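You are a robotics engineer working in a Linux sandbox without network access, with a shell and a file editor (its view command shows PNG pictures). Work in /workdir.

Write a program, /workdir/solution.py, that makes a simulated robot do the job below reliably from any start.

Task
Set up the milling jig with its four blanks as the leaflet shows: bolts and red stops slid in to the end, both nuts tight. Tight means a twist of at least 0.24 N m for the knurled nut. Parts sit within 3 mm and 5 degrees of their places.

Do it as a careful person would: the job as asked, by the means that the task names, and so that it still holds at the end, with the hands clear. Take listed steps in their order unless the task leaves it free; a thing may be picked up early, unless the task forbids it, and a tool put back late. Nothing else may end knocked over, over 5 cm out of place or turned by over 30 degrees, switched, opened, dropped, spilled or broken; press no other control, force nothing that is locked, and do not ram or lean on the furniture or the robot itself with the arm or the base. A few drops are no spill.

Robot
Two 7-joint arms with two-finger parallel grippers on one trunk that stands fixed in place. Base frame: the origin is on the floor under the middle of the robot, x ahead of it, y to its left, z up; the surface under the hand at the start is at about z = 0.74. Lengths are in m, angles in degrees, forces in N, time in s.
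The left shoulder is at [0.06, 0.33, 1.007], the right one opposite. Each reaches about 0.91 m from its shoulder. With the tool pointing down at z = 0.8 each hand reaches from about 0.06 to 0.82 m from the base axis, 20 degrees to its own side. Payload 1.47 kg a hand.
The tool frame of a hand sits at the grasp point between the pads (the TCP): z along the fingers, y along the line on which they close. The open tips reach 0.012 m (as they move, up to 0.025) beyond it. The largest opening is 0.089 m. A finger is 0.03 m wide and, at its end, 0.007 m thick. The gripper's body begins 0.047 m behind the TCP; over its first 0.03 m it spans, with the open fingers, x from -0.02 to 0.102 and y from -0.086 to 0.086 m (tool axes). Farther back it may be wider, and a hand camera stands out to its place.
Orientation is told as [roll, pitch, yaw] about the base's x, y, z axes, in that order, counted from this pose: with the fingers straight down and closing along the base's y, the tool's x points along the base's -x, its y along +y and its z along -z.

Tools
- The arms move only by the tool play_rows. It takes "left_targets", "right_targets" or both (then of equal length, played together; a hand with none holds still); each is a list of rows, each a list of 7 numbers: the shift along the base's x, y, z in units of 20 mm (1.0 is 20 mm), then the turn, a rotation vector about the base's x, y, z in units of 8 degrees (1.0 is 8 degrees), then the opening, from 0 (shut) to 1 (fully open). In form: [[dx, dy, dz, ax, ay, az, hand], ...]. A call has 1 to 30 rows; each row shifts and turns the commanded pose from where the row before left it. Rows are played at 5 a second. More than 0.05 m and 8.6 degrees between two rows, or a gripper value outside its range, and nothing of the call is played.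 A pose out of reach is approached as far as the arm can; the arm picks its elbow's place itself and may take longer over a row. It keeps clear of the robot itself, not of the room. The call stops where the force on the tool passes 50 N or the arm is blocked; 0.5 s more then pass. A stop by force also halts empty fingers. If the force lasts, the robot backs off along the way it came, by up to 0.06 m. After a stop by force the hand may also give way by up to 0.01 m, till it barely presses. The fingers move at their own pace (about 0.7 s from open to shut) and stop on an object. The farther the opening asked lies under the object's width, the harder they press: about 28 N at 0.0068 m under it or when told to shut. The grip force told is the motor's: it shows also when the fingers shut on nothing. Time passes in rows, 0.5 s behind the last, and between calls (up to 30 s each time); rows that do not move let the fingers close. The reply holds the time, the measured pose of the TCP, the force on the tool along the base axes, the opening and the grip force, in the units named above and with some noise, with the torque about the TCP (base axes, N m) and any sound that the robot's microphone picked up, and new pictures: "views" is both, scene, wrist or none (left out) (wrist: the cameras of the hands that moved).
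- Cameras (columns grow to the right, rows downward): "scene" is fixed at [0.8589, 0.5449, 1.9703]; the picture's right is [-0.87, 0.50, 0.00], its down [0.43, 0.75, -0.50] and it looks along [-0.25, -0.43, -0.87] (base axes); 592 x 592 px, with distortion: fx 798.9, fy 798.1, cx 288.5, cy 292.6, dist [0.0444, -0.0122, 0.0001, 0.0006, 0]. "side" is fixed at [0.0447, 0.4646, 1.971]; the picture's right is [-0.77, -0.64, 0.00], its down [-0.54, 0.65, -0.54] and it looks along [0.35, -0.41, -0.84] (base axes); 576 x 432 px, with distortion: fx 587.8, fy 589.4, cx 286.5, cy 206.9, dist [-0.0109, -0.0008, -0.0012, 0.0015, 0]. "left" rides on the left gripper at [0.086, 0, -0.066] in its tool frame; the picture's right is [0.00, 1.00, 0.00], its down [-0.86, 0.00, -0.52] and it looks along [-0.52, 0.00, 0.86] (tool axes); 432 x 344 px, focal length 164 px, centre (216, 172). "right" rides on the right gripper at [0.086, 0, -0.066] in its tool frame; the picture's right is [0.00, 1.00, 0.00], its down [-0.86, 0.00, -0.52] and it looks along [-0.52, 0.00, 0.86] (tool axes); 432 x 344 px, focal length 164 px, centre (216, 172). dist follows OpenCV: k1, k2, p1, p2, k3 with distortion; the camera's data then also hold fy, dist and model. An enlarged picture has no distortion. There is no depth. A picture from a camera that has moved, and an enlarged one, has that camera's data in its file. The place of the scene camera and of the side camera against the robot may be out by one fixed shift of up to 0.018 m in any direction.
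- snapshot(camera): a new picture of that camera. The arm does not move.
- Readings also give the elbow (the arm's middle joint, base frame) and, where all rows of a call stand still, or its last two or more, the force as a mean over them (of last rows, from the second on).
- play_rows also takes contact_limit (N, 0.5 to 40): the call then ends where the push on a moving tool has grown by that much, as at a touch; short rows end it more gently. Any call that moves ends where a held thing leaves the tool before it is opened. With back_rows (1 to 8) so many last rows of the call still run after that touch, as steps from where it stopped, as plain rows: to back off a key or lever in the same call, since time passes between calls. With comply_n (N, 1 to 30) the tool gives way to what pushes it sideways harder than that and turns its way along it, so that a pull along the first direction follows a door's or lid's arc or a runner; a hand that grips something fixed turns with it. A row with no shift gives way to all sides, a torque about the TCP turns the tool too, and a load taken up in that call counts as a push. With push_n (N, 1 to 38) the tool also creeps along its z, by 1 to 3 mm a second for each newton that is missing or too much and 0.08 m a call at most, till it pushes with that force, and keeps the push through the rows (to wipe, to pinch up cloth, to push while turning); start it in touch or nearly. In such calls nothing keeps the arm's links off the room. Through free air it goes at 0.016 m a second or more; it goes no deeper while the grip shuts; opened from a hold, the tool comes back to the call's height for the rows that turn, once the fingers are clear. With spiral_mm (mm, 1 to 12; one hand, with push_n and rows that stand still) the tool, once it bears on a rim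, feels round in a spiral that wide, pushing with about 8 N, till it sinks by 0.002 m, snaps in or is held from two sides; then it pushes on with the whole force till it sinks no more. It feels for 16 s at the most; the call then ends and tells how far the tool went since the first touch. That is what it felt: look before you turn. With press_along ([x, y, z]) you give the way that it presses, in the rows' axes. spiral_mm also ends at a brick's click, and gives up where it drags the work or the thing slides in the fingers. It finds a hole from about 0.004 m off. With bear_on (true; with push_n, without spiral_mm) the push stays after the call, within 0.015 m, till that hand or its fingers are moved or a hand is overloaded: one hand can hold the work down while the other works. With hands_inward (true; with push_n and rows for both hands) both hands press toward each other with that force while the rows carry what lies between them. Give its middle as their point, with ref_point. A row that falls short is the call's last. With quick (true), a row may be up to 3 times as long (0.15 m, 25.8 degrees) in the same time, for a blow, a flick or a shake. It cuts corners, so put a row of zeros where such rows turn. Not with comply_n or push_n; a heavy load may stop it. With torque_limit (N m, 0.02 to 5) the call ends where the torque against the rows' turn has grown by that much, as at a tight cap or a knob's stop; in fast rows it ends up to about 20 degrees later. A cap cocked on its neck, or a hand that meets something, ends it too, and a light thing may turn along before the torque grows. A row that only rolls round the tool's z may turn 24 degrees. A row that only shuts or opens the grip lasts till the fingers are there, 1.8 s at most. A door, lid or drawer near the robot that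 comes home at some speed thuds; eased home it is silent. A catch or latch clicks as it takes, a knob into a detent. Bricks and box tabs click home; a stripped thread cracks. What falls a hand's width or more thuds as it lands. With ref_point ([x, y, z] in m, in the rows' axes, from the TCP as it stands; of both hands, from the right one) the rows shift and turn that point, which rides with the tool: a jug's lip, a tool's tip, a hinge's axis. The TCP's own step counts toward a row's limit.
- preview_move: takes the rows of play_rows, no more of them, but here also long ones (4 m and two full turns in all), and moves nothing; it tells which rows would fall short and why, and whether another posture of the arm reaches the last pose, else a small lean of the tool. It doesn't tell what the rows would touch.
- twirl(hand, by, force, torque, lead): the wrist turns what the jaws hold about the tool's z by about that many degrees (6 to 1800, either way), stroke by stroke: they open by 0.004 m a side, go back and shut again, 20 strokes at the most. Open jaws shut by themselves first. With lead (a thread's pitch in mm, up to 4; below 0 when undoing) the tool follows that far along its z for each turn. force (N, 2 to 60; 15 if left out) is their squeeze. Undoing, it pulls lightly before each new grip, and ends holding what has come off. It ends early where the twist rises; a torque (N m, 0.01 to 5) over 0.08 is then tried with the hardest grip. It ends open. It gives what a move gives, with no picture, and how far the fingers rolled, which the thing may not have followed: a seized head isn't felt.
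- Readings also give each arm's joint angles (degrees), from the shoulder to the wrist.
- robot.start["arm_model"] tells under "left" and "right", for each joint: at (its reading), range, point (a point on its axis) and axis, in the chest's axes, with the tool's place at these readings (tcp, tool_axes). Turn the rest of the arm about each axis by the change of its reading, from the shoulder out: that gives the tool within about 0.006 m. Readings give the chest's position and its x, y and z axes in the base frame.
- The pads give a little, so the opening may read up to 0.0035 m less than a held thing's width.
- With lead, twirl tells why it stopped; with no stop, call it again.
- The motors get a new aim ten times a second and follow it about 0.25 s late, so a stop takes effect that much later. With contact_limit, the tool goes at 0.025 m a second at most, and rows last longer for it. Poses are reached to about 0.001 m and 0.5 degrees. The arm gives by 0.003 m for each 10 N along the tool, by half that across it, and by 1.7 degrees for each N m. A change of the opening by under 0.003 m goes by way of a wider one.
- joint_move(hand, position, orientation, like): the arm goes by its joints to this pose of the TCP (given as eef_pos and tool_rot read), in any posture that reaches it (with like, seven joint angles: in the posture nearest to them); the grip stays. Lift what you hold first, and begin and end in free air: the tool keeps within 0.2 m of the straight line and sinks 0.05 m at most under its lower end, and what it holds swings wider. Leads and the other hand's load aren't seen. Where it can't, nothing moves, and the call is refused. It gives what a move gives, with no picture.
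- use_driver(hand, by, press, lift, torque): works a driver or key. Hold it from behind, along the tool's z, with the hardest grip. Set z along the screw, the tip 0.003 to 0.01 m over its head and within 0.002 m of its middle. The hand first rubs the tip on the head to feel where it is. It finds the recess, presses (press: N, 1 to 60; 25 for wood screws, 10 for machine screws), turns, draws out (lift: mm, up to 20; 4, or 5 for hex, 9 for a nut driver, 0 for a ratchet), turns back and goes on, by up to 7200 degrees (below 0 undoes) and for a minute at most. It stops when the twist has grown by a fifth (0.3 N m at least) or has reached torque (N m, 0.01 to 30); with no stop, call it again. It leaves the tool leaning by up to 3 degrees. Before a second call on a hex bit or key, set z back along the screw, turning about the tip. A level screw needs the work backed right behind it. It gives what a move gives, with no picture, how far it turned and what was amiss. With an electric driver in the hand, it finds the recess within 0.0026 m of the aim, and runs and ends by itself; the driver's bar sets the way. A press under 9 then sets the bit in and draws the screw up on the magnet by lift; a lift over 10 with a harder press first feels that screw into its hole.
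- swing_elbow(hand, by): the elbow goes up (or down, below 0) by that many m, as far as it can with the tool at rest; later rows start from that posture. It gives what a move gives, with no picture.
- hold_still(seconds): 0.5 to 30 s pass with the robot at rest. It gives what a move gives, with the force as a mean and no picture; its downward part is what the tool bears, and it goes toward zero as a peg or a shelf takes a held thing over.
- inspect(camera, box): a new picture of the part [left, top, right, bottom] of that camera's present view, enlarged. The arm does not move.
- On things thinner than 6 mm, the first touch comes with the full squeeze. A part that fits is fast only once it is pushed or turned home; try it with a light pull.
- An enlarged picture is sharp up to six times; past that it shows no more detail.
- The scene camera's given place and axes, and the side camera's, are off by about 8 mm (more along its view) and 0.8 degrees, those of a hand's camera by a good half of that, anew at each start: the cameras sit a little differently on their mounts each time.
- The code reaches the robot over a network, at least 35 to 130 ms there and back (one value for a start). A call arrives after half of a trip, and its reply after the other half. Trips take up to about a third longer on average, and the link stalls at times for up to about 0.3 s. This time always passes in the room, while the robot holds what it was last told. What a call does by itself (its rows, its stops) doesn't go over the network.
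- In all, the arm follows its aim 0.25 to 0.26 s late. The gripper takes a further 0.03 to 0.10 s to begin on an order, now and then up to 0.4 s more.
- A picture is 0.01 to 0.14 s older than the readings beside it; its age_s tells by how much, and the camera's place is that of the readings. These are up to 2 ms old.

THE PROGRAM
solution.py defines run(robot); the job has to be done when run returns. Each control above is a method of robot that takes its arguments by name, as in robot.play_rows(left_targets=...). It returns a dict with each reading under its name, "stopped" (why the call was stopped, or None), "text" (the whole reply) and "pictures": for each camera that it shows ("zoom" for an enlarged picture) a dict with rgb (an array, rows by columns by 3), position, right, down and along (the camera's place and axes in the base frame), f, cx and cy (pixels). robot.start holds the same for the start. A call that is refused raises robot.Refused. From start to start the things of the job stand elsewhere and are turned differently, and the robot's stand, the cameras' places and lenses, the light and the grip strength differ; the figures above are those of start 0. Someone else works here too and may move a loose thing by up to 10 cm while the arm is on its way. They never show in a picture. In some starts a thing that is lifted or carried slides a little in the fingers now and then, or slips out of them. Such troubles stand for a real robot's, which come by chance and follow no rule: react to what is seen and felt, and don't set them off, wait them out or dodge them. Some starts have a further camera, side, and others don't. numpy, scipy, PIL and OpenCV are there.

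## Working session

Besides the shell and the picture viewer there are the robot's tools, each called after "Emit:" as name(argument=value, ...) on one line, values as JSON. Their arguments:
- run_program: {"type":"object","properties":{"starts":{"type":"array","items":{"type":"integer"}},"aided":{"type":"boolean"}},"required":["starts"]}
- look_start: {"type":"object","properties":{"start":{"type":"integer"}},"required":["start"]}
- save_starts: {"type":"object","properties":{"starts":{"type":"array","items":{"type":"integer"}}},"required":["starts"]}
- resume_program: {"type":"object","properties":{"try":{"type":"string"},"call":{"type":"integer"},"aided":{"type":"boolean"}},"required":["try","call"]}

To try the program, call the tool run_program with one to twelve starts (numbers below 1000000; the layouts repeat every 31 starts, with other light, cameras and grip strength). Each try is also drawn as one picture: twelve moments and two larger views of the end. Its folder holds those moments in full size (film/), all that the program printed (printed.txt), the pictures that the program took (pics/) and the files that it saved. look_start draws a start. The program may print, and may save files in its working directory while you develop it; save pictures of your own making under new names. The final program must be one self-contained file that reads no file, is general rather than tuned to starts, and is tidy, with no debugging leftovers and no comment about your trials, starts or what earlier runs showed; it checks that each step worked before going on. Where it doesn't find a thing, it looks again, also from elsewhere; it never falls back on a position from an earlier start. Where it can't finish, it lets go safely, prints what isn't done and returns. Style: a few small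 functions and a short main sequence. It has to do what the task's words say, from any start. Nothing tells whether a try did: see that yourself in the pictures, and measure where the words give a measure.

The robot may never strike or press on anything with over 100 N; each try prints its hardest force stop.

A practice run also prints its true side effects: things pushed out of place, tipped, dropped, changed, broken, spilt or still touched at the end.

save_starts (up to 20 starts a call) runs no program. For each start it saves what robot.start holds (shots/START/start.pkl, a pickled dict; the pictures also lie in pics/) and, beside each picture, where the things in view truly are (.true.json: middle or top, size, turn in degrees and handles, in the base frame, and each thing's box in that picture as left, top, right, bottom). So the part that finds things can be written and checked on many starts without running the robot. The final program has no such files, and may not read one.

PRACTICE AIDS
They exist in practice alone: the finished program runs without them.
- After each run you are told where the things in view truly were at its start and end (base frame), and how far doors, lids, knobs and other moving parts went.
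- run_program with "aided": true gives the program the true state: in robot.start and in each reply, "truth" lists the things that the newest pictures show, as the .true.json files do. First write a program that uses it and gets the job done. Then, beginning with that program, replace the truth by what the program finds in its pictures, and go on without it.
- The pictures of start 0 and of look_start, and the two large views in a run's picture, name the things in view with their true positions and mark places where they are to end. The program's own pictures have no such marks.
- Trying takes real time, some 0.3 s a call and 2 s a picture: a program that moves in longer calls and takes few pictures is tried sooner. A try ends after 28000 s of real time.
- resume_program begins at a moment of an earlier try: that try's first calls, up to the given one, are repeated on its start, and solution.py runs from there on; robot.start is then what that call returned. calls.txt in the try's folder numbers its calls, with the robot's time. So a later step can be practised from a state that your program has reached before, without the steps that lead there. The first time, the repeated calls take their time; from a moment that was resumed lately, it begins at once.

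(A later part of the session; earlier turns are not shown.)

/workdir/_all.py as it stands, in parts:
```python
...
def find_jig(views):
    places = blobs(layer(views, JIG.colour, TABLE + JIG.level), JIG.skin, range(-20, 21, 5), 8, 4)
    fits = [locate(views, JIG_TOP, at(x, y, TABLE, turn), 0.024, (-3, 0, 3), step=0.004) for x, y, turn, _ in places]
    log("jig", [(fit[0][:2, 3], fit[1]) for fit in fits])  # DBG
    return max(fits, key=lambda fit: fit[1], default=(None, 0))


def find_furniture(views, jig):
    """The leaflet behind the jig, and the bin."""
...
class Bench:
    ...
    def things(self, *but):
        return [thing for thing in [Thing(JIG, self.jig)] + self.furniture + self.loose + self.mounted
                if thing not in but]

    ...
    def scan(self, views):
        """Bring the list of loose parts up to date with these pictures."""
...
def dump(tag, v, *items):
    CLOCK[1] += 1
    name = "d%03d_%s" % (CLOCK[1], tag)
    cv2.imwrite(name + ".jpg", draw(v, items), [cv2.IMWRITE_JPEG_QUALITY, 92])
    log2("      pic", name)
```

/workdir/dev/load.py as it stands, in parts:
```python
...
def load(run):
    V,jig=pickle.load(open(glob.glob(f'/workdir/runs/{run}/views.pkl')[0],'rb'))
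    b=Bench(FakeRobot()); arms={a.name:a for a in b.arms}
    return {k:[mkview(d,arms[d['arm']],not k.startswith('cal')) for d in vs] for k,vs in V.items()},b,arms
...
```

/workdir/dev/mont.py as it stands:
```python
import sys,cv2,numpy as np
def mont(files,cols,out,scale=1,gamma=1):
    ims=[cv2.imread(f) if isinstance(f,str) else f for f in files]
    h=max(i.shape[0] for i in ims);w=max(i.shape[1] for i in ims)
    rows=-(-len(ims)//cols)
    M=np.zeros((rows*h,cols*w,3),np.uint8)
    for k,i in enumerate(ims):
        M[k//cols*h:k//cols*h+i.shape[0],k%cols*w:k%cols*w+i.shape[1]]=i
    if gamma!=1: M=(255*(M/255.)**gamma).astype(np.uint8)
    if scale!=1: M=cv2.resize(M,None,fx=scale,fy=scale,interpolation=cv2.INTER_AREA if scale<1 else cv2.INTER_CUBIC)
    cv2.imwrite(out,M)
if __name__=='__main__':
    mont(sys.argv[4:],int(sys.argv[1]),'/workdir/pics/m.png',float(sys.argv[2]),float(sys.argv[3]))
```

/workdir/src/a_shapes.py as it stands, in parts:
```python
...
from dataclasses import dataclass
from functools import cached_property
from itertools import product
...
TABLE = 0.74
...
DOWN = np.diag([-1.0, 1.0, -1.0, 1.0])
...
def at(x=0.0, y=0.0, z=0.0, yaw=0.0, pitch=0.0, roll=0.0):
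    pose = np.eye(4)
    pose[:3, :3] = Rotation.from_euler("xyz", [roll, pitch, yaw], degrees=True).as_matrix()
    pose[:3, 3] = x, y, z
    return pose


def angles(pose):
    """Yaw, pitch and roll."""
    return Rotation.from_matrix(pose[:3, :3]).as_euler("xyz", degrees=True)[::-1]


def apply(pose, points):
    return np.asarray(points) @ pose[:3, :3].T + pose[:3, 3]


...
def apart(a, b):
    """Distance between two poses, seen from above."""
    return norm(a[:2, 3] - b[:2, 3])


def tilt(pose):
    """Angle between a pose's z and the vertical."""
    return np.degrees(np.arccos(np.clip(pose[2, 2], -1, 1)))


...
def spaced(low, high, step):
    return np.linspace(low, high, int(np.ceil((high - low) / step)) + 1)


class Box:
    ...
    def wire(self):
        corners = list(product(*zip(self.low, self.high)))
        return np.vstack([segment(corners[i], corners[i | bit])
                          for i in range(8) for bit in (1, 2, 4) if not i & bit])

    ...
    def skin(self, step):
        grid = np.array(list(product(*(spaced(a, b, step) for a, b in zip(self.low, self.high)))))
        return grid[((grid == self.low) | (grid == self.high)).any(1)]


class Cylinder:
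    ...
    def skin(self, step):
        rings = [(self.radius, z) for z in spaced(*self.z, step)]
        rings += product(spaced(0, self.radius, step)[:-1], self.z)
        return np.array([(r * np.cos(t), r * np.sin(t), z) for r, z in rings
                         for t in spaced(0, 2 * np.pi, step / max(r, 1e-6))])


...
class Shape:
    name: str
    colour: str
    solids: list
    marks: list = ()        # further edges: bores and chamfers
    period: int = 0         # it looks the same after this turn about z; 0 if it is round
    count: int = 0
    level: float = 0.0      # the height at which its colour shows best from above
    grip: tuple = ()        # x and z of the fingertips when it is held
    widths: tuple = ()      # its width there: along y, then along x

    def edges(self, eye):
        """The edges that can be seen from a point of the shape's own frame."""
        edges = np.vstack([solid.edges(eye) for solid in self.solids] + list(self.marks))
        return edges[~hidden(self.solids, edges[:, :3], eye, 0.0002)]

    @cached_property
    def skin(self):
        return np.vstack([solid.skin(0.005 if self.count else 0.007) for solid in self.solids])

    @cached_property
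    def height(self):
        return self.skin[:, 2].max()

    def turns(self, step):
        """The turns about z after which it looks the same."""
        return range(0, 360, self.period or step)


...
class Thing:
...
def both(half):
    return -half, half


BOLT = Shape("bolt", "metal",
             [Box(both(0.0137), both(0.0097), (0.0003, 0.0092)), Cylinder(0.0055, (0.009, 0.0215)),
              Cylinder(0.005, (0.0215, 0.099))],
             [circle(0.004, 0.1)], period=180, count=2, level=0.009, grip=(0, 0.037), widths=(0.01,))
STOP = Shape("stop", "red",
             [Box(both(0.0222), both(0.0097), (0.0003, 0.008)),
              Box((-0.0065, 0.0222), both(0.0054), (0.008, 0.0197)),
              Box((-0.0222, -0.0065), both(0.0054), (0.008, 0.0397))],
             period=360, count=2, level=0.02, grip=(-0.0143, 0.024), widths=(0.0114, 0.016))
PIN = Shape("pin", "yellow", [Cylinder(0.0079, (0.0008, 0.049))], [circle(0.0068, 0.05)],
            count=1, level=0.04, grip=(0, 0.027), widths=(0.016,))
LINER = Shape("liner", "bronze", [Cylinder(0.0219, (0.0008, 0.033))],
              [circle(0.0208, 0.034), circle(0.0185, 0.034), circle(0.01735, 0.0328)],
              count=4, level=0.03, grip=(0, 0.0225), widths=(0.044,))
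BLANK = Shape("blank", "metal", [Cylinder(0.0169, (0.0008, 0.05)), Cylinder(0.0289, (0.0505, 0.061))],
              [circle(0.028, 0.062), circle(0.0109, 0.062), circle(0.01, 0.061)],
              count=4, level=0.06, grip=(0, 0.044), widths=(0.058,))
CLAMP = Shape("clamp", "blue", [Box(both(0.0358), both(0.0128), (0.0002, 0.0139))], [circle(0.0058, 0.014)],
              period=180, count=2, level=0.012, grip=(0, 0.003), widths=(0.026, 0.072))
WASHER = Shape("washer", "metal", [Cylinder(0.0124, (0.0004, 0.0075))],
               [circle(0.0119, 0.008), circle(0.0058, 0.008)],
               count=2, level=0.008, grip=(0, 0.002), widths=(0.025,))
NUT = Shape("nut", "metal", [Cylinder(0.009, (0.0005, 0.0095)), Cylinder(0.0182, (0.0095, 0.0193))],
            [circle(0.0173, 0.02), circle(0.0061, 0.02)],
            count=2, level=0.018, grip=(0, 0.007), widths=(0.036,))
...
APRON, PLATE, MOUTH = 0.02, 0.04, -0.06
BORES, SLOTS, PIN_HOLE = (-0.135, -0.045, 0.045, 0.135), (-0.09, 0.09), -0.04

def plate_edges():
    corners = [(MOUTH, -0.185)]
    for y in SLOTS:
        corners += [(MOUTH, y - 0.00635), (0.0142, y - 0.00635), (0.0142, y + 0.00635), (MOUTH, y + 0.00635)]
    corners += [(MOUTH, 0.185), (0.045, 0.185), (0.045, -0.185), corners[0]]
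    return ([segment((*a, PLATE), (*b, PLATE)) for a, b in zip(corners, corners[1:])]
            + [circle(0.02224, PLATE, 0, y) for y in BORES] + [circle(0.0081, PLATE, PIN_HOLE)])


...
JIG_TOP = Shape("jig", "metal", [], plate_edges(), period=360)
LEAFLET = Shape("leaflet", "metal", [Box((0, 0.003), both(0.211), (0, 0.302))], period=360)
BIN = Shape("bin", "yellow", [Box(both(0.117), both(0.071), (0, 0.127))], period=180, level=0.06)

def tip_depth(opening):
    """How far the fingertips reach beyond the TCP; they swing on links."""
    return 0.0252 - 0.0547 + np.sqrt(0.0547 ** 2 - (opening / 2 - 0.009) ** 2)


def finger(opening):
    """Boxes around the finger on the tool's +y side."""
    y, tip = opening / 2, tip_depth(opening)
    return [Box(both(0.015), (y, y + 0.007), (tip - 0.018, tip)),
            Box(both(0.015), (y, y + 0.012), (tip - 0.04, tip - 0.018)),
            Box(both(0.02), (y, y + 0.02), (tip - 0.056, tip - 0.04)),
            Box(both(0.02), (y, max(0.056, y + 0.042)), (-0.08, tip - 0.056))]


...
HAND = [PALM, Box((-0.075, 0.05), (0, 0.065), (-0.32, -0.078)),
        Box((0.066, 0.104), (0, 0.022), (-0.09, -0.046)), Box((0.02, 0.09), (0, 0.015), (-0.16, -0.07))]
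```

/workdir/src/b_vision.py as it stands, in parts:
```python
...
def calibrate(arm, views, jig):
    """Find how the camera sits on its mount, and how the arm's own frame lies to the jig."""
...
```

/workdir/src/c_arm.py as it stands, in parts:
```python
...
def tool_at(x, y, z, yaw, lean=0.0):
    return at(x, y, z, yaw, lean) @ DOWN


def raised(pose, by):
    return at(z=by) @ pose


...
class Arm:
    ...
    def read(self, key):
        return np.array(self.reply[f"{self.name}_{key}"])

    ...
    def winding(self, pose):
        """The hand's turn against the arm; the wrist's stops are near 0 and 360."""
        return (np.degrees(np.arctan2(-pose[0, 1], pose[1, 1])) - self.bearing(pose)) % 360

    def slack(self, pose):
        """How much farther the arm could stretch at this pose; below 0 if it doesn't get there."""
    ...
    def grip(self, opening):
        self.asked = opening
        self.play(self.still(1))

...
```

View /workdir/pics/m.png

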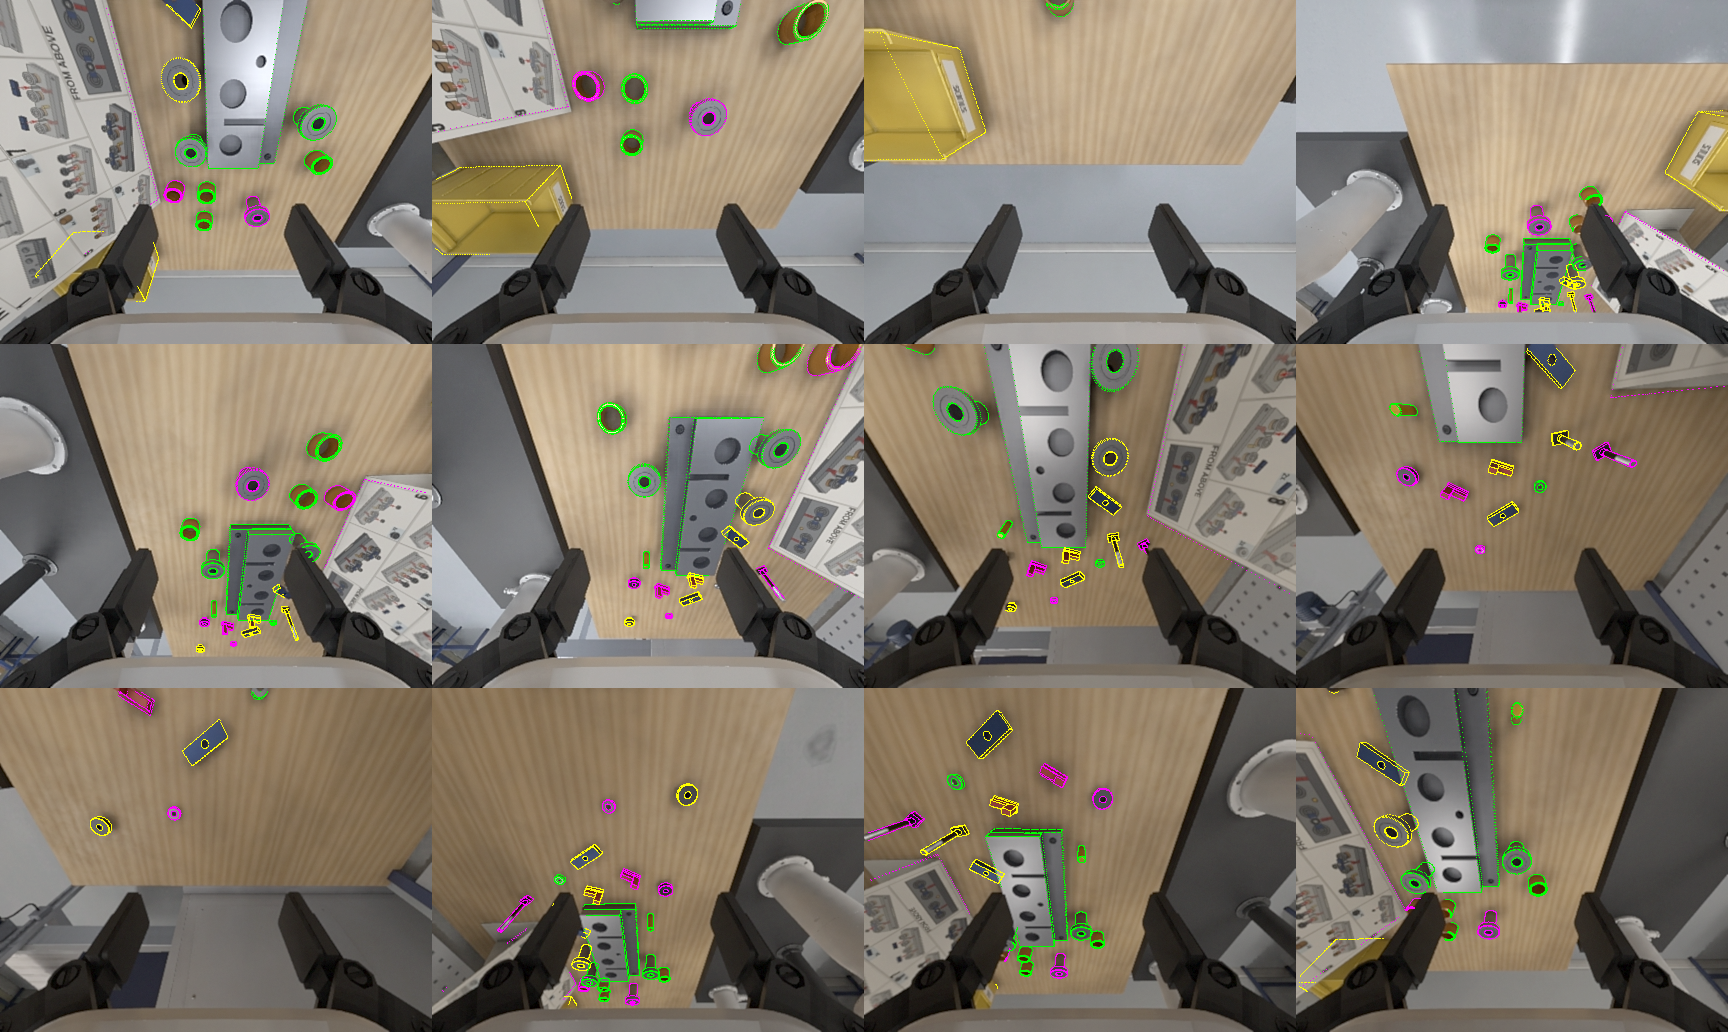

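```bash
cd /workdir; sed -i 's/both(0.211), (0, 0.302)/both(0.215), (0, 0.302)/' src/a_shapes.py
cat > src/e_plan.py <<'EOF'


# ---------------------------------------------------------------- planning

GAP = 0.005         # air between each finger and a part before the grip
CRUISE = 0.145      # all but the leaflet is lower than this
AMPLE = 0.01        # more room than this is no better
STYLES = sorted(product((0, 12, 24, 36), (0, -0.005, 0.005, -0.01, 0.01)),
                key=lambda style: style[0] / 12000 + abs(style[1]) / 5)       # lean, and shift along the pads


@dataclass(eq=False)
class Seat:
    """Where a part is to end, and where the last, straight part of its way there begins."""
    shape: Shape
    pose: np.ndarray
    entry: np.ndarray


@dataclass
class Plan:
    merit: float
    room: float
    arm: Arm
    part: Thing
    grasp: np.ndarray       # the tool in the part's frame
    width: float
    seat: Seat
    turn: float             # of the part in its seat


def seats(jig):
    """The seats in the order of the leaflet."""
    def slid(shape, x, y, half):
        return Seat(shape, jig @ at(x, y, APRON), jig @ at(MOUTH - half - 0.004, y, APRON))

    def lowered(shape, x, y, z, rim, yaw=0):
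        return Seat(shape, jig @ at(x, y, z, yaw), jig @ at(x, y, rim + 0.004, yaw))

    return ([slid(BOLT, 0, y, 0.014) for y in SLOTS] + [slid(STOP, -0.0365, y, 0.0225) for y in SLOTS]
            + [lowered(PIN, PIN_HOLE, 0, APRON, PLATE)]
            + [lowered(LINER, 0, y, APRON, PLATE) for y in BORES]
            + [lowered(BLANK, 0, y, APRON, 0.054) for y in BORES]
            + [lowered(CLAMP, 0, y, 0.082, 0.12, 90) for y in SLOTS]
            + [lowered(WASHER, 0, y, 0.096, 0.12) for y in SLOTS]
            + [lowered(NUT, 0, y, 0.104, 0.12) for y in SLOTS])


def grasps(shape, lean, shift):
    """For each turn of the hand about a part: the tool in the part's frame, and the part's width."""
    x, z = shape.grip
    height = max(z, 0.002 + 0.015 * np.sin(np.radians(lean)))
    if height + shift * np.tan(np.radians(lean)) > z + 0.003:
        return {}
    turns = range(0, 360, 90 if len(shape.widths) > 1 else 10)
    widths = {turn: shape.widths[turn // 90 % len(shape.widths)] for turn in turns}
    return {turn: (at(x, 0, height, turn) @ tool_at(shift, 0, 0, 0, lean) @ at(z=-tip_depth(width)), width)
            for turn, width in widths.items()}


@cache
def hand_bounds(width):
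    fingers = finger(width)
    low, high = (np.array([getattr(box, end) for box in fingers + HAND]) for end in ("low", "high"))
    high[:len(fingers), 1] += GAP
    return low[:, None], high[:, None]


def clearance(tool, width, points):
    """How near the hand comes to those points that are not under its fingertips."""
    lowest = tool[2, 3] + tool[2, 2] * tip_depth(width) - 0.015 * abs(tool[2, 0])
    local = apply(inv(tool), points[points[:, 2] > lowest - 0.001])
    local[:, 1] = abs(local[:, 1])
    low, high = hand_bounds(width)
    outside = np.maximum(low - local, local - high)
    return (norm(np.maximum(outside, 0), axis=2) + np.minimum(outside.max(2), 0)).min(initial=1.0)


def overhead(tool, hang):
    """The pose above this one in which all that hangs so far under the tool clears the parts."""
    return raised(tool, max(0, TABLE + CRUISE + hang - tool[2, 3]))


def in_front(tool, jig):
    """This pose, drawn back from the leaflet."""
    return at(x=min(0, jig[0, 3] + 0.08 - tool[0, 3])) @ tool


def obstacles(bench, pose, *but):
    points = np.vstack([thing.skin for thing in bench.things(*but)])
    return points[norm(points[:, :2] - pose[:2, 3], axis=1) < 0.06 + 1.5 * (points[:, 2] - TABLE)]


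def room(bench, arm, poses, grasp, width, points):
    """The least room of an arm that comes down to the first of a part's poses and goes through the rest."""
    above = overhead(poses[0] @ grasp, grasp[2, 3])
    tools = [pose @ grasp for pose in poses] + [above, in_front(above, bench.jig)]
    if min(arm.slack(tool) for tool in tools) < 0.006:
        return -1.0
    return min(AMPLE, *(clearance(tool, width, points) for tool in tools))


def best_plan(bench, part, seat=None, styles=STYLES, but=None):
    """The best way to take a part, and to bring it to the seat if one is given."""
    shape, best = part.shape, Plan(-1, -1, *[None] * 6)
    path = [seat.entry + share * (seat.pose - seat.entry) for share in (0, 0.25, 0.5, 0.75, 1)] if seat else []
    around_part = obstacles(bench, part.pose, part, but)
    around_seat = obstacles(bench, path[2], part, but) if seat else None
    for (lean, shift), arm in product(styles, bench.arms):
        cost = lean / 12000 + abs(shift) / 5
        if AMPLE - cost < best.merit:
            break
        options = grasps(shape, lean, shift)
        takes = {turn: room(bench, arm, [part.pose], *option, around_part) for turn, option in options.items()}
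        if max(takes.values(), default=-1) == -1:
            continue
        puts = {turn: room(bench, arm, path, *option, around_seat) for turn, option in options.items()} if seat else takes
        first = {turn: arm.winding(part.pose @ option[0]) for turn, option in options.items()}
        last = {turn: arm.winding(seat.pose @ option[0]) for turn, option in options.items()} if seat else first
        for a, b in product(takes, puts):
            turning = abs(first[a] - 180) + abs(last[b] - 180) / 2 + abs(first[a] - last[b])
            merit = min(takes[a], puts[b]) - cost - turning / 500000 - 0.0005 * (apart(arm.pose, arm.home) < 0.02)
            if merit > best.merit and (b - a) % (shape.period or 1) == 0:
                best = Plan(merit, min(takes[a], puts[b]), arm, part, *options[a], seat, b - a)
    return best


def free_spots(bench, part, near):
    """Places on the table before the jig with room around them, the nearest first."""
    others = KDTree(np.vstack([thing.skin[:, :2] for thing in bench.things(part)]))
    spots = [at(bench.jig[0, 3] - x, y, TABLE) for x in (0.17, 0.21, 0.25, 0.29) for y in spaced(-0.3, 0.3, 0.04)]
    return sorted((spot for spot in spots if others.query(spot[:2, 3])[0] > 0.07), key=lambda spot: apart(spot, near))


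def plan_aside(bench, part, seat=None):
    """A way to set a part down on a free spot, from which it can then go to the seat if one is given."""
    enough, best = min(0.005, best_plan(bench, part).room - 0.001), None
    for spot in free_spots(bench, part, at(0.5, (part.pose[1, 3] + (seat or part).pose[1, 3]) / 4)):
        for turn in range(0, part.shape.period or 1, 30):
            pose = spot @ at(yaw=turn)
            if seat and best_plan(bench, Thing(part.shape, pose), seat, STYLES[:1], but=part).room < 0.002:
                continue
            plan = best_plan(bench, part, Seat(part.shape, pose, raised(pose, 0.006)))
            best = plan if best is None or plan.merit > best.merit else best
            if best.room >= enough:
                return best
    return best


def next_plan(bench, seat):
    """The next move toward filling a seat: straight there, or first onto a free spot."""
    way = KDTree(Thing(seat.shape, seat.entry).skin)
    for part in bench.loose:
        high = part.skin[part.skin[:, 2] > seat.entry[2, 3] + 0.001]
        if len(high) and way.query(high)[0].min() < 0.015:
            return plan_aside(bench, part)
    parts = [part for part in bench.loose if part.shape is seat.shape]
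    styles = STYLES[:1] if seat.shape is NUT else STYLES
    direct = max((best_plan(bench, part, seat, styles) for part in parts), key=lambda plan: plan.merit)
    if direct.room > 0.004:
        return direct
    easiest = max((best_plan(bench, part) for part in parts), key=lambda plan: plan.merit)
    return direct if direct.room > easiest.room - 0.001 else plan_aside(bench, easiest.part, seat)
EOF
sed -i 's/from functools import cached_property/from functools import cache, cached_property/' src/a_shapes.py
cat > dev/t9.py <<'EOF'
from load import *
import os
def desc(p):
    T=p.part.pose@p.grasp; G=p.seat.pose@at(yaw=p.turn)@p.grasp
    return '%-6s %-5s room %5.1f from %s yaw %4.0f lean %2.0f w %.0f shift %.0f psi %3.0f -> %s yaw %4.0f psi %3.0f'%(p.part.shape.name,p.arm.name,p.room*1000,p.part.pose[:2,3].round(3),angles(T@DOWN)[0],tilt(T@DOWN),p.width*1000,1000*norm((p.grasp@at(z=tip_depth(p.width)))[:2,3]-[p.part.shape.grip[0],0]),p.arm.winding(T),p.seat.pose[:2,3].round(3),angles(G@DOWN)[0],p.arm.winding(G))
def simulate(b,verbose=True):
    n=0;worst=1
    for seat in seats(b.jig):
        for k in range(4):
            t=time.time(); p=next_plan(b,seat); n+=1
            if p is None or p.arm is None: print('NO PLAN',seat.shape.name); return
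            worst=min(worst,p.room)
            if verbose or p.room<.003: print(desc(p),'' if p.seat is seat else 'ASIDE','%.1fs'%(time.time()-t))
            p.part.pose=p.seat.pose@at(yaw=p.turn)
            if p.seat is seat: b.loose.remove(p.part); b.mounted.append(p.part); break
        else: print('LOOP'); return
    print('moves',n,'worst',worst)
if __name__=='__main__':
  for run in sys.argv[1:]:
    f=f'/workdir/dev/map_{run}.pkl'
    V,b,arms=load(run)
    if not os.path.exists(f):
        b.jig,q=find_jig(V['left'])
        for n in arms: calibrate(arms[n],V['cal'+n][:3]+V[n],b.jig)
        views=V['left']+V['right']; b.furniture=find_furniture(views,b.jig); b.scan(views)
        pickle.dump((b.jig,[(t.shape.name,t.pose) for t in b.furniture],[(t.shape.name,t.pose) for t in b.loose]),open(f,'wb'))
    b.jig,F,L=pickle.load(open(f,'rb'))
    b.furniture,b.loose=([Thing(getattr(S,n.upper()),p) for n,p in X] for X in(F,L))
    simulate(b)
EOF
python dev/t9.py 007_start3 007_start0
```

```text
bolt   right room  10.0 from [ 0.625 -0.391] yaw  179 lean  0 w 10 shift 0 psi 185 -> [ 0.595 -0.241] yaw  170 psi 160  2.5s
bolt   right room  10.0 from [ 0.588 -0.481] yaw  166 lean  0 w 10 shift 0 psi 182 -> [ 0.595 -0.061] yaw  160 psi 133  1.0s
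stop   right room  10.0 from [ 0.7   -0.268] yaw  -63 lean  0 w 11 shift 0 psi 291 -> [ 0.558 -0.241] yaw   -0 psi 349  0.5s
stop   right room  10.0 from [ 0.643 -0.46 ] yaw   12 lean  0 w 11 shift 0 psi  25 -> [ 0.558 -0.061] yaw   -0 psi 330  0.4s
pin    right room  10.0 from [ 0.545 -0.353] yaw -100 lean  0 w 16 shift 10 psi 264 -> [ 0.555 -0.151] yaw  -80 psi 261  9.0s
liner  right room  10.0 from [ 0.43  -0.136] yaw -150 lean  0 w 44 shift 0 psi 182 -> [ 0.594 -0.286] yaw -120 psi 235  16.3s
liner  right room  10.0 from [0.497 0.076] yaw -130 lean  0 w 44 shift 0 psi 187 -> [ 0.595 -0.196] yaw -120 psi 226  21.9s
liner  left  room  10.0 from [0.595 0.328] yaw  160 lean  0 w 44 shift 0 psi 160 -> [ 0.595 -0.106] yaw  120 psi 159  3.0s
liner  left  room  10.0 from [0.7   0.336] yaw  160 lean  0 w 44 shift 0 psi 160 -> [ 0.595 -0.016] yaw  120 psi 153  1.2s
blank  right room  10.0 from [ 0.686 -0.145] yaw -160 lean  0 w 58 shift 0 psi 183 -> [ 0.594 -0.286] yaw -120 psi 235  10.6s
blank  right room  10.0 from [0.619 0.092] yaw  160 lean 12 w 58 shift 0 psi 122 -> [ 0.595 -0.196] yaw  130 psi 115  8.1s
blank  left  room  10.0 from [0.617 0.208] yaw  150 lean  0 w 58 shift 5 psi 163 -> [ 0.595 -0.106] yaw  120 psi 159  8.5s
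blank  left  room  10.0 from [0.799 0.135] yaw  160 lean 24 w 58 shift 0 psi 175 -> [ 0.595 -0.016] yaw  140 psi 173  1.5s
clamp  right room  10.0 from [ 0.362 -0.212] yaw -135 lean  0 w 72 shift 0 psi 203 -> [ 0.595 -0.241] yaw  180 psi 170  0.4s
clamp  right room  10.0 from [ 0.718 -0.574] yaw   94 lean  0 w 72 shift 0 psi 115 -> [ 0.595 -0.061] yaw  180 psi 153  0.2s
washer right room   7.6 from [ 0.338 -0.304] yaw  180 lean  0 w 25 shift 0 psi 174 -> [ 0.595 -0.241] yaw  180 psi 170  19.8s
washer right room   6.1 from [ 0.481 -0.322] yaw   10 lean  0 w 25 shift 10 psi   9 -> [ 0.595 -0.061] yaw   40 psi  13  10.2s
nut    right room  10.0 from [ 0.521 -0.598] yaw  150 lean  0 w 36 shift 0 psi 180 -> [ 0.595 -0.241] yaw -170 psi 180  3.1s
nut    right room  10.0 from [ 0.465 -0.265] yaw  -10 lean  0 w 36 shift 0 psi 341 -> [ 0.595 -0.061] yaw   10 psi 343  1.3s
moves 19 worst 0.006103117883509715
bolt   right room  10.0 from [ 0.659 -0.232] yaw -169 lean  0 w 10 shift 0 psi 182 -> [ 0.542 -0.139] yaw -180 psi 158  1.9s
bolt   right room  10.0 from [ 0.743 -0.255] yaw -175 lean  0 w 10 shift 0 psi 179 -> [0.542 0.041] yaw  150 psi 112  1.3s
stop   right room  10.0 from [ 0.451 -0.338] yaw  -28 lean  0 w 11 shift 0 psi 332 -> [ 0.505 -0.139] yaw    0 psi 336  0.2s
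blank  left  room  10.0 from [0.398 0.039] yaw  140 lean  0 w 58 shift 0 psi 181 -> [ 0.372 -0.06 ] yaw  130 psi 182 ASIDE 1.1s
stop   right room  10.0 from [ 0.55  -0.286] yaw  -18 lean  0 w 11 shift 0 psi 336 -> [0.505 0.041] yaw    0 psi 319  0.1s
pin    right room  10.0 from [ 0.4   -0.189] yaw -160 lean  0 w 16 shift 0 psi 178 -> [ 0.502 -0.049] yaw -150 psi 178  1.9s
liner  right room  10.0 from [0.345 0.134] yaw -120 lean  0 w 44 shift 0 psi 181 -> [ 0.542 -0.184] yaw -120 psi 223  44.5s
liner  left  room  10.0 from [0.603 0.318] yaw  170 lean  0 w 44 shift 0 psi 171 -> [ 0.542 -0.094] yaw  120 psi 162  4.8s
liner  left  room  10.0 from [0.593 0.219] yaw  150 lean  0 w 44 shift 0 psi 162 -> [ 0.542 -0.004] yaw  120 psi 155  3.5s
liner  left  room   9.5 from [0.672 0.215] yaw -130 lean  0 w 44 shift 0 psi 241 -> [0.542 0.086] yaw -130 psi 257  1.8s
blank  right room  10.0 from [ 0.622 -0.024] yaw -150 lean  0 w 58 shift 0 psi 181 -> [ 0.542 -0.184] yaw -120 psi 223  8.8s
blank  left  room  10.0 from [0.472 0.26 ] yaw  160 lean  0 w 58 shift 0 psi 170 -> [ 0.542 -0.094] yaw  120 psi 162  4.8s
blank  right room  10.0 from [ 0.372 -0.06 ] yaw -130 lean  0 w 58 shift 0 psi 189 -> [ 0.542 -0.004] yaw -120 psi 206  4.4s
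blank  left  room  10.0 from [0.617 0.092] yaw  150 lean  0 w 58 shift 0 psi 173 -> [0.542 0.086] yaw  120 psi 147  1.9s
clamp  right room  10.0 from [ 0.55  -0.394] yaw  123 lean  0 w 72 shift 0 psi 131 -> [ 0.542 -0.139] yaw -180 psi 158  2.0s
clamp  right room  -6.9 from [ 0.629 -0.127] yaw  -38 lean  0 w 26 shift 0 psi 303 -> [0.542 0.041] yaw  -90 psi 232  2.6s
washer right room   7.6 from [ 0.484 -0.507] yaw  140 lean  0 w 25 shift 0 psi 163 -> [ 0.542 -0.139] yaw -180 psi 158  11.4s
washer right room   7.6 from [ 0.631 -0.326] yaw -170 lean  0 w 25 shift 0 psi 190 -> [0.542 0.041] yaw -130 psi 192  7.7s
nut    right room  10.0 from [ 0.334 -0.53 ] yaw  140 lean  0 w 36 shift 0 psi 176 -> [ 0.542 -0.139] yaw -160 psi 178  1.6s
nut    right room  10.0 from [ 0.362 -0.301] yaw -170 lean  0 w 36 shift 0 psi 185 -> [0.542 0.041] yaw -140 psi 182  1.1s
moves 20 worst -0.0069464483282710016
```

```bash
cd /workdir; cat > dev/t10.py <<'EOF'
from load import *
ims=[]
for s,cam,arm in((0,'scene','left'),(0,'side','right'),(4,'scene','right'),(7,'scene','right'),(8,'scene','right'),(10,'scene','right'),(10,'scene','left'),(5,'scene','left')):
    st=pickle.load(open(f'/workdir/shots/{s}/start.pkl','rb'))
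    if cam not in st['pictures']: continue
    c=st['pictures'][cam]
    T=at(*st[arm+'_eef_pos'])@DOWN
    R=np.array([c['right'],c['down'],c['along']])
    def pr(P):
        L=(apply(T,P)-np.array(c['position']))@R.T
        f=L[:,:2]/L[:,2:]; r2=(f*f).sum(1,keepdims=True); d=c.get('dist',[0]*5)
        return f*(1+d[0]*r2+d[1]*r2*r2)*c['f']+[c['cx'],c['cy']]
    m=pr(np.array([[0,0,-.11]]))[0]; k=3
    M=np.array([[k,0,230-k*m[0]],[0,k,330-k*m[1]]])
    im=cv2.warpAffine(c['rgb'][...,::-1],M,(460,660),flags=cv2.INTER_CUBIC)
    for i,b in enumerate(finger(.089)+HAND):
        for sg in(1,-1):
            P=b.wire[::2,:3]*[1,sg,1]; P=P[abs(P[:,1])>1e-6]
            for x,y in (pr(P)@M[:,:2].T+M[:,2]).astype(int):
                if 0<=x<460 and 0<=y<660: im[y,x]=((0,255,0),(255,0,255),(0,200,255),(255,255,0))[i%4]
    ims.append(im)
mont(ims,4,'/workdir/pics/m.png')
EOF
python dev/t10.py
```

```text
(no output)
```

View /workdir/pics/m.png

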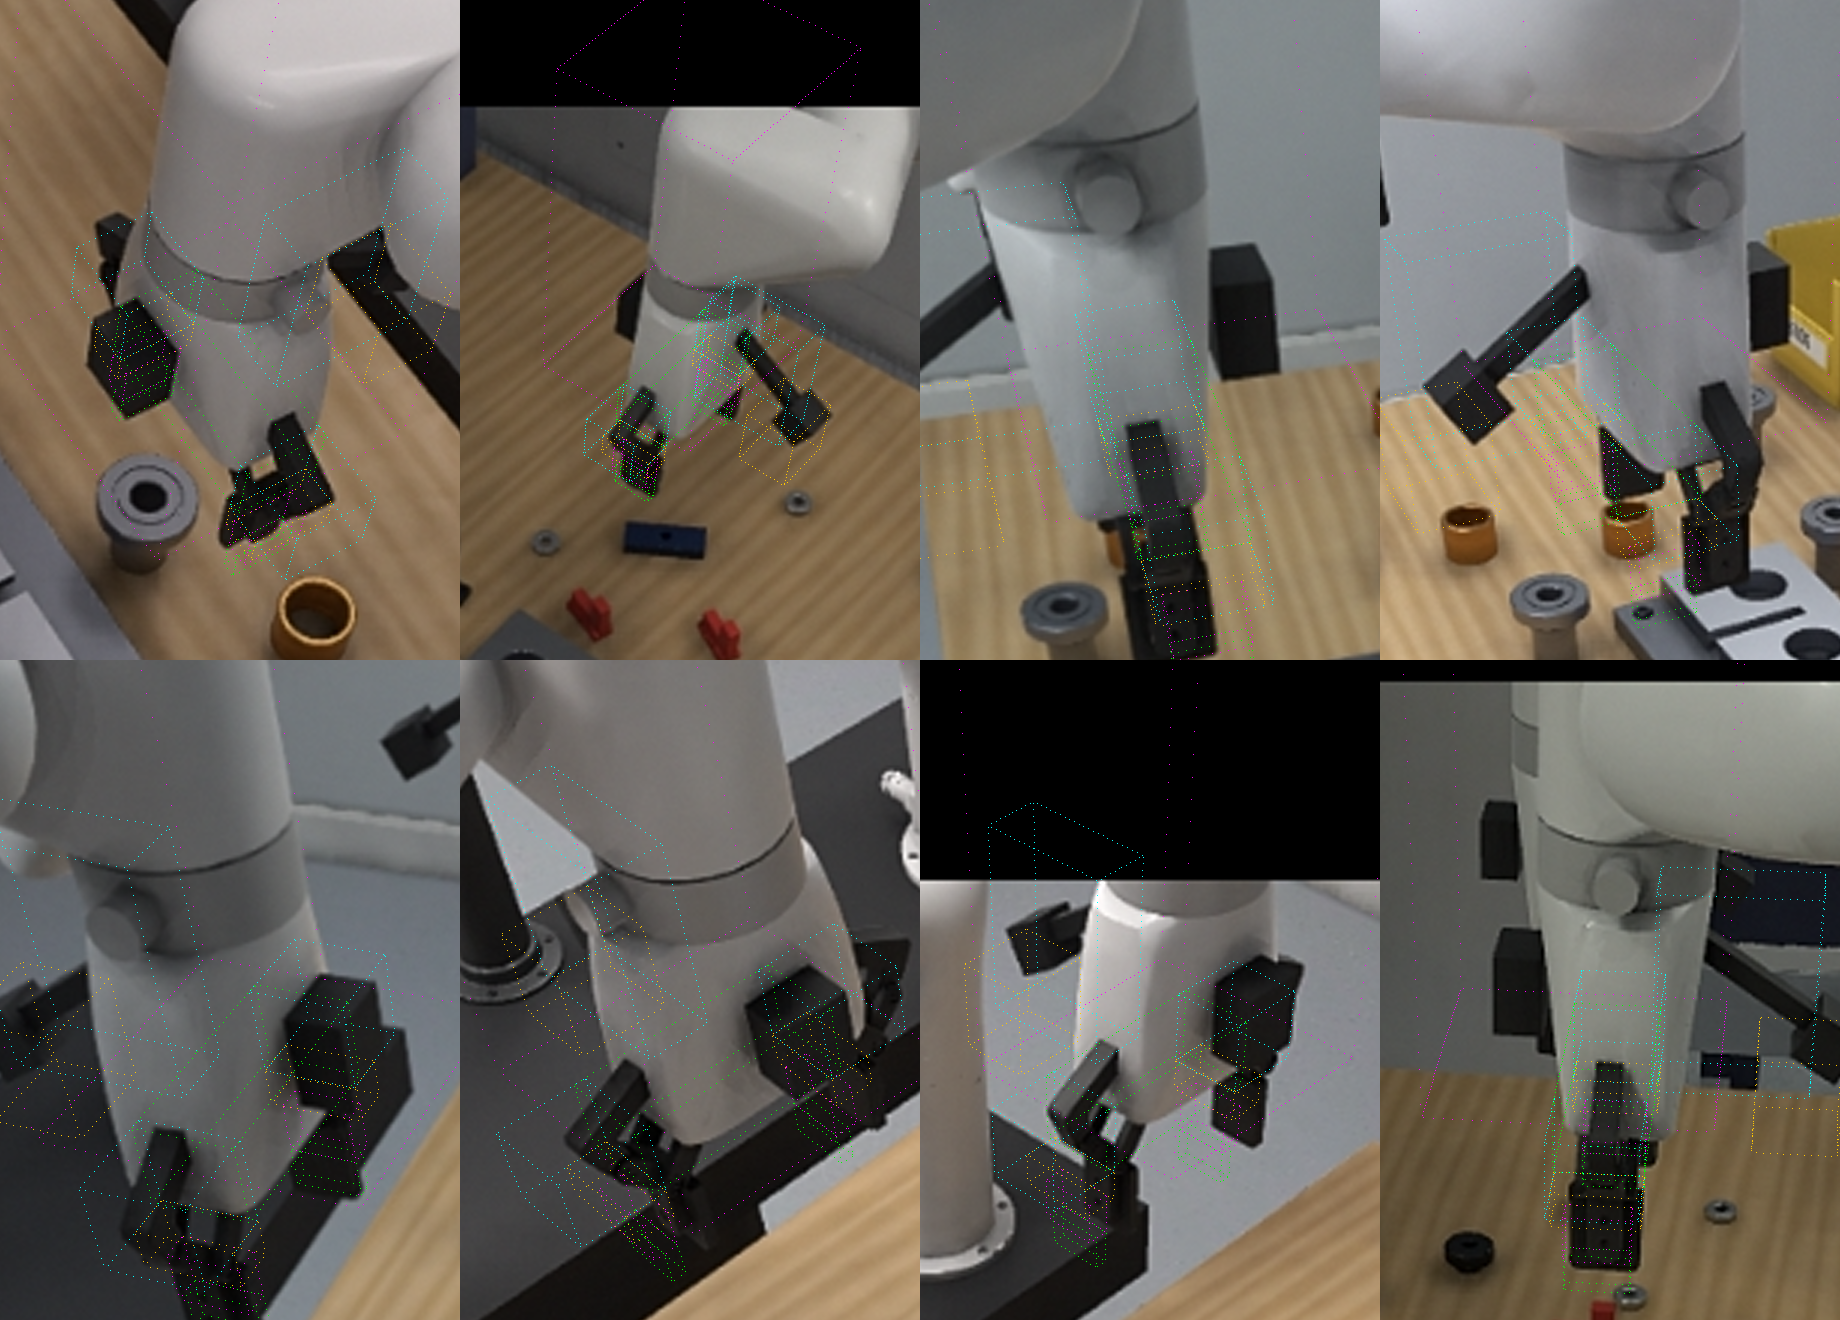

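```bash
cd /workdir; python - <<'EOF'
p='src/a_shapes.py'; s=open(p).read()
old=s[s.index("            Box(both(0.02), (y, y + 0.02)"):]
new='''            Box(both(0.016), (y, y + 0.02), (tip - 0.056, tip - 0.04)),
            Box(both(0.012), (y, max(0.056, y + 0.042)), (-0.08, tip - 0.056))]


PALM = Box(both(0.021), (0, 0.05), (-0.08, -0.047))
HAND = [PALM, Box(both(0.034), (0, 0.056), (-0.14, -0.077)), Box(both(0.06), (0, 0.06), (-0.32, -0.14)),
        Box((-0.06, 0), (0, 0.025), (-0.14, -0.08)),
        Box((0.066, 0.106), (0, 0.022), (-0.1, -0.046)), Box((0, 0.09), (0, 0.015), (-0.15, -0.07))]
'''
s=s.replace(old,new)
s=s.replace("solid.skin(0.005 if self.count else 0.007) for","solid.skin(self.spacing) for")
s=s.replace("    widths: tuple = ()      # its width there: along y, then along x\n","    widths: tuple = ()      # its width there: along y, then along x\n    spacing: float = 0.006  # of the points that stand for its skin\n")
s=s.replace("(0, 0.302))], period=360)","(0, 0.302))], period=360, spacing=0.014)").replace("period=180, level=0.06)","period=180, level=0.06, spacing=0.012)")
s=s.replace("(-0.09, 0.09), -0.04","(0.09, -0.09), -0.04").replace("    for y in SLOTS:\n        corners","    for y in sorted(SLOTS):\n        corners")
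open(p,'w').write(s)
p='src/e_plan.py'; s=open(p).read()
s=s.replace("AMPLE = 0.01 ","AMPLE = 0.007")
old=s[s.index("def hand_bounds"):s.index("def overhead")]
new='''def hand_bounds(width):
    fingers = finger(width)
    low, high = (np.array([getattr(box, end) for box in fingers + HAND]) for end in ("low", "high"))
    high[:len(fingers), 1] += GAP
    return low.T[..., None], high.T[..., None]


def clearance(tool, width, points):
    """How near the hand comes to those points that are not under its fingertips."""
    lowest = tool[2, 3] + tool[2, 2] * tip_depth(width) - 0.015 * abs(tool[2, 0])
    local = tool[:3, :3].T @ (points[points[:, 2] > lowest - 0.001] - tool[:3, 3]).T
    local[1] = abs(local[1])
    local = local[:, None, (local[1] < 0.09) & (local[0] > -0.07) & (local[0] < 0.12)]
    low, high = hand_bounds(width)
    return np.maximum(low - local, local - high).max(0).min(initial=1.0)


'''
s=s.replace(old,new)
old=s[s.index("def room("):s.index("def free_spots")]
new='''def room(bench, arm, poses, grasp, width, points):
    """The least room of an arm that comes down to the first of a part's poses and goes through the rest."""
    above = overhead(poses[0] @ grasp, grasp[2, 3])
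    tools = [pose @ grasp for pose in poses] + [in_front(above, bench.jig)]
    if any(arm.slack(tool) < 0.006 for tool in (above, tools[0], *tools[-2:])):
        return -1.0
    return min(AMPLE, *(clearance(tool, width, points) for tool in tools))


def best_plan(bench, parts, seat=None, styles=STYLES, but=None):
    """The best way to take one of these parts, and to bring it to the seat if one is given."""
    shape, best, least_cost = parts[0].shape, Plan(-1, -1, *[None] * 6), 1
    points = {thing: obstacles(bench, thing.pose, thing, but) for thing in parts + [seat] if thing}
    for lean, shift in styles:
        cost, options = lean / 12000 + abs(shift) / 5, grasps(shape, lean, shift)
        if AMPLE - cost <= best.room - least_cost:
            break
        for arm in bench.arms:
            def ways(thing, poses):
                rooms = {turn: room(bench, arm, poses, *option, points[thing]) for turn, option in options.items()}
                return [(turn, value, arm.winding(poses[0] @ options[turn][0]))
                        for turn, value in rooms.items() if value > -1]

            puts = ways(seat, seat.path) if seat else [(0, AMPLE, 180)]
            takes = [(part, *way) for part in parts if puts for way in ways(part, [part.pose])]
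            waking = 0.0005 * (apart(arm.pose, arm.home) < 0.02)
            for (part, a, take, first), (b, put, last) in product(takes, puts):
                turning = abs(first - 180) + abs(last - 180) / 2 + abs(first - last)
                merit = min(take, put) - cost - turning / 500000 - waking
                if merit > best.merit and not (seat and shape.period and (b - a) % shape.period):
                    best, least_cost = Plan(merit, min(take, put), arm, part, *options[a], seat, b - a), cost
    return best


'''
s=s.replace(old,new)
s=s.replace('''    entry: np.ndarray

''','''    entry: np.ndarray

    @property
    def path(self):
        shares = spaced(0, 1, 0.25) if apart(self.pose, self.entry) > 0.01 else [1]
        return [self.entry + share * (self.pose - self.entry) for share in shares]

''',1)
s=s.replace("best_plan(bench, part).room - 0.001","best_plan(bench, [part]).room - 0.001")
s=s.replace("best_plan(bench, Thing(part.shape, pose), seat,","best_plan(bench, [Thing(part.shape, pose)], seat,")
s=s.replace("best_plan(bench, part, Seat(part.shape, pose, raised(pose, 0.006)))","best_plan(bench, [part], Seat(part.shape, pose, raised(pose, 0.006)), but=part)")
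s=s.replace("max((best_plan(bench, part, seat, styles) for part in parts), key=lambda plan: plan.merit)","best_plan(bench, parts, seat, styles)")
s=s.replace("max((best_plan(bench, part) for part in parts), key=lambda plan: plan.merit)","best_plan(bench, parts)")
open(p,'w').write(s)
EOF
python dev/t9.py 007_start3 007_start0
```

```text
bolt   right room   7.0 from [ 0.625 -0.391] yaw  179 lean  0 w 10 shift 0 psi 185 -> [ 0.595 -0.061] yaw  170 psi 143  0.3s
bolt   right room   7.0 from [ 0.588 -0.481] yaw  166 lean  0 w 10 shift 0 psi 182 -> [ 0.595 -0.241] yaw  160 psi 150  0.1s
stop   right room   7.0 from [ 0.7   -0.268] yaw  -63 lean  0 w 11 shift 0 psi 291 -> [ 0.558 -0.061] yaw   -0 psi 331  0.1s
stop   right room   7.0 from [ 0.643 -0.46 ] yaw   12 lean  0 w 11 shift 0 psi  25 -> [ 0.558 -0.241] yaw   -0 psi 349  0.0s
pin    right room   7.0 from [ 0.545 -0.353] yaw   90 lean  0 w 16 shift 5 psi  93 -> [ 0.555 -0.151] yaw  140 psi 120  0.3s
liner  right room   7.0 from [ 0.43  -0.136] yaw -150 lean  0 w 44 shift 0 psi 182 -> [ 0.594 -0.286] yaw -130 psi 225  0.2s
liner  right room   7.0 from [0.497 0.076] yaw -130 lean  0 w 44 shift 0 psi 187 -> [ 0.595 -0.196] yaw -130 psi 216  0.2s
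liner  left  room   7.0 from [0.595 0.328] yaw  170 lean  0 w 44 shift 0 psi 170 -> [ 0.595 -0.106] yaw  130 psi 169  0.3s
liner  left  room   7.0 from [0.7   0.336] yaw  170 lean  0 w 44 shift 0 psi 169 -> [ 0.595 -0.016] yaw  130 psi 163  0.2s
blank  right room   7.0 from [ 0.686 -0.145] yaw -160 lean  0 w 58 shift 0 psi 184 -> [ 0.594 -0.286] yaw -140 psi 215  0.2s
blank  right room   7.0 from [0.619 0.092] yaw  170 lean 12 w 58 shift 0 psi 133 -> [ 0.595 -0.196] yaw  140 psi 125  0.4s
blank  left  room   7.0 from [0.617 0.208] yaw  170 lean  0 w 58 shift 5 psi 182 -> [ 0.595 -0.106] yaw  -70 psi 329  0.3s
blank  left  room   7.0 from [0.799 0.135] yaw  160 lean 24 w 58 shift 0 psi 175 -> [ 0.595 -0.016] yaw  140 psi 173  0.8s
clamp  right room   7.0 from [ 0.362 -0.212] yaw -135 lean  0 w 72 shift 0 psi 203 -> [ 0.595 -0.061] yaw  180 psi 153  0.0s
clamp  right room   7.0 from [ 0.718 -0.574] yaw   94 lean 12 w 72 shift 0 psi 114 -> [ 0.595 -0.241] yaw  180 psi 170  0.0s
washer left  room   7.0 from [ 0.338 -0.304] yaw  110 lean  0 w 25 shift 0 psi 176 -> [ 0.595 -0.061] yaw  140 psi 176  0.3s
washer right room   6.1 from [ 0.481 -0.322] yaw   10 lean  0 w 25 shift 10 psi   9 -> [ 0.595 -0.241] yaw   20 psi  11  1.0s
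nut    right room   7.0 from [ 0.521 -0.598] yaw  150 lean  0 w 36 shift 0 psi 180 -> [ 0.595 -0.061] yaw -150 psi 183  0.2s
nut    right room   7.0 from [ 0.465 -0.265] yaw  -10 lean  0 w 36 shift 0 psi 341 -> [ 0.595 -0.241] yaw  -10 psi 340  0.2s
moves 19 worst 0.006103117883509725
bolt   right room   7.0 from [ 0.659 -0.232] yaw -169 lean  0 w 10 shift 0 psi 182 -> [0.542 0.041] yaw -180 psi 142  0.3s
bolt   right room   7.0 from [ 0.743 -0.255] yaw -175 lean  0 w 10 shift 0 psi 179 -> [ 0.542 -0.139] yaw  150 psi 128  0.1s
blank  left  room   7.0 from [0.398 0.039] yaw  140 lean  0 w 58 shift 0 psi 181 -> [ 0.372 -0.06 ] yaw  130 psi 181 ASIDE 0.2s
stop   right room   7.0 from [ 0.451 -0.338] yaw  -28 lean  0 w 11 shift 0 psi 332 -> [0.505 0.041] yaw    0 psi 319  0.0s
stop   right room   7.0 from [ 0.55  -0.286] yaw  -18 lean  0 w 11 shift 0 psi 336 -> [ 0.505 -0.139] yaw    0 psi 336  0.0s
pin    right room   7.0 from [ 0.4   -0.189] yaw -160 lean  0 w 16 shift 0 psi 177 -> [ 0.502 -0.049] yaw -150 psi 178  0.2s
liner  right room   7.0 from [0.345 0.134] yaw -120 lean  0 w 44 shift 0 psi 182 -> [ 0.542 -0.184] yaw -130 psi 213  0.1s
liner  left  room   7.0 from [0.593 0.219] yaw  160 lean  0 w 44 shift 0 psi 172 -> [ 0.542 -0.094] yaw  130 psi 171  0.3s
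liner  left  room   7.0 from [0.603 0.318] yaw  170 lean  0 w 44 shift 0 psi 171 -> [ 0.542 -0.004] yaw  130 psi 165  0.3s
liner  left  room   7.0 from [0.672 0.215] yaw  130 lean  0 w 44 shift 0 psi 141 -> [0.542 0.086] yaw  130 psi 157  0.2s
blank  right room   7.0 from [ 0.622 -0.024] yaw -150 lean  0 w 58 shift 0 psi 181 -> [ 0.542 -0.184] yaw -140 psi 203  0.2s
blank  left  room   7.0 from [ 0.372 -0.06 ] yaw  130 lean  0 w 58 shift 0 psi 181 -> [ 0.542 -0.094] yaw  140 psi 181  0.3s
blank  left  room   7.0 from [0.472 0.26 ] yaw  170 lean  0 w 58 shift 0 psi 180 -> [ 0.542 -0.004] yaw  140 psi 175  0.3s
blank  left  room   7.0 from [0.617 0.092] yaw  150 lean  0 w 58 shift 0 psi 173 -> [0.542 0.086] yaw  140 psi 167  0.3s
clamp  right room   7.0 from [ 0.55  -0.394] yaw -147 lean  0 w 26 shift 0 psi 221 -> [0.542 0.041] yaw  -90 psi 232  0.1s
clamp  right room   7.0 from [ 0.629 -0.127] yaw  142 lean  0 w 26 shift 5 psi 123 -> [ 0.542 -0.139] yaw   90 psi  69  0.1s
washer right room   7.0 from [ 0.484 -0.507] yaw  160 lean  0 w 25 shift 0 psi 183 -> [0.542 0.041] yaw -140 psi 182  0.3s
washer right room   7.0 from [ 0.631 -0.326] yaw  180 lean  0 w 25 shift 0 psi 180 -> [ 0.542 -0.139] yaw -160 psi 178  0.2s
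nut    right room   7.0 from [ 0.362 -0.301] yaw -170 lean  0 w 36 shift 0 psi 184 -> [0.542 0.041] yaw -140 psi 182  0.2s
nut    right room   7.0 from [ 0.334 -0.53 ] yaw  140 lean  0 w 36 shift 0 psi 176 -> [ 0.542 -0.139] yaw -160 psi 178  0.1s
moves 20 worst 0.006993753084464441
```

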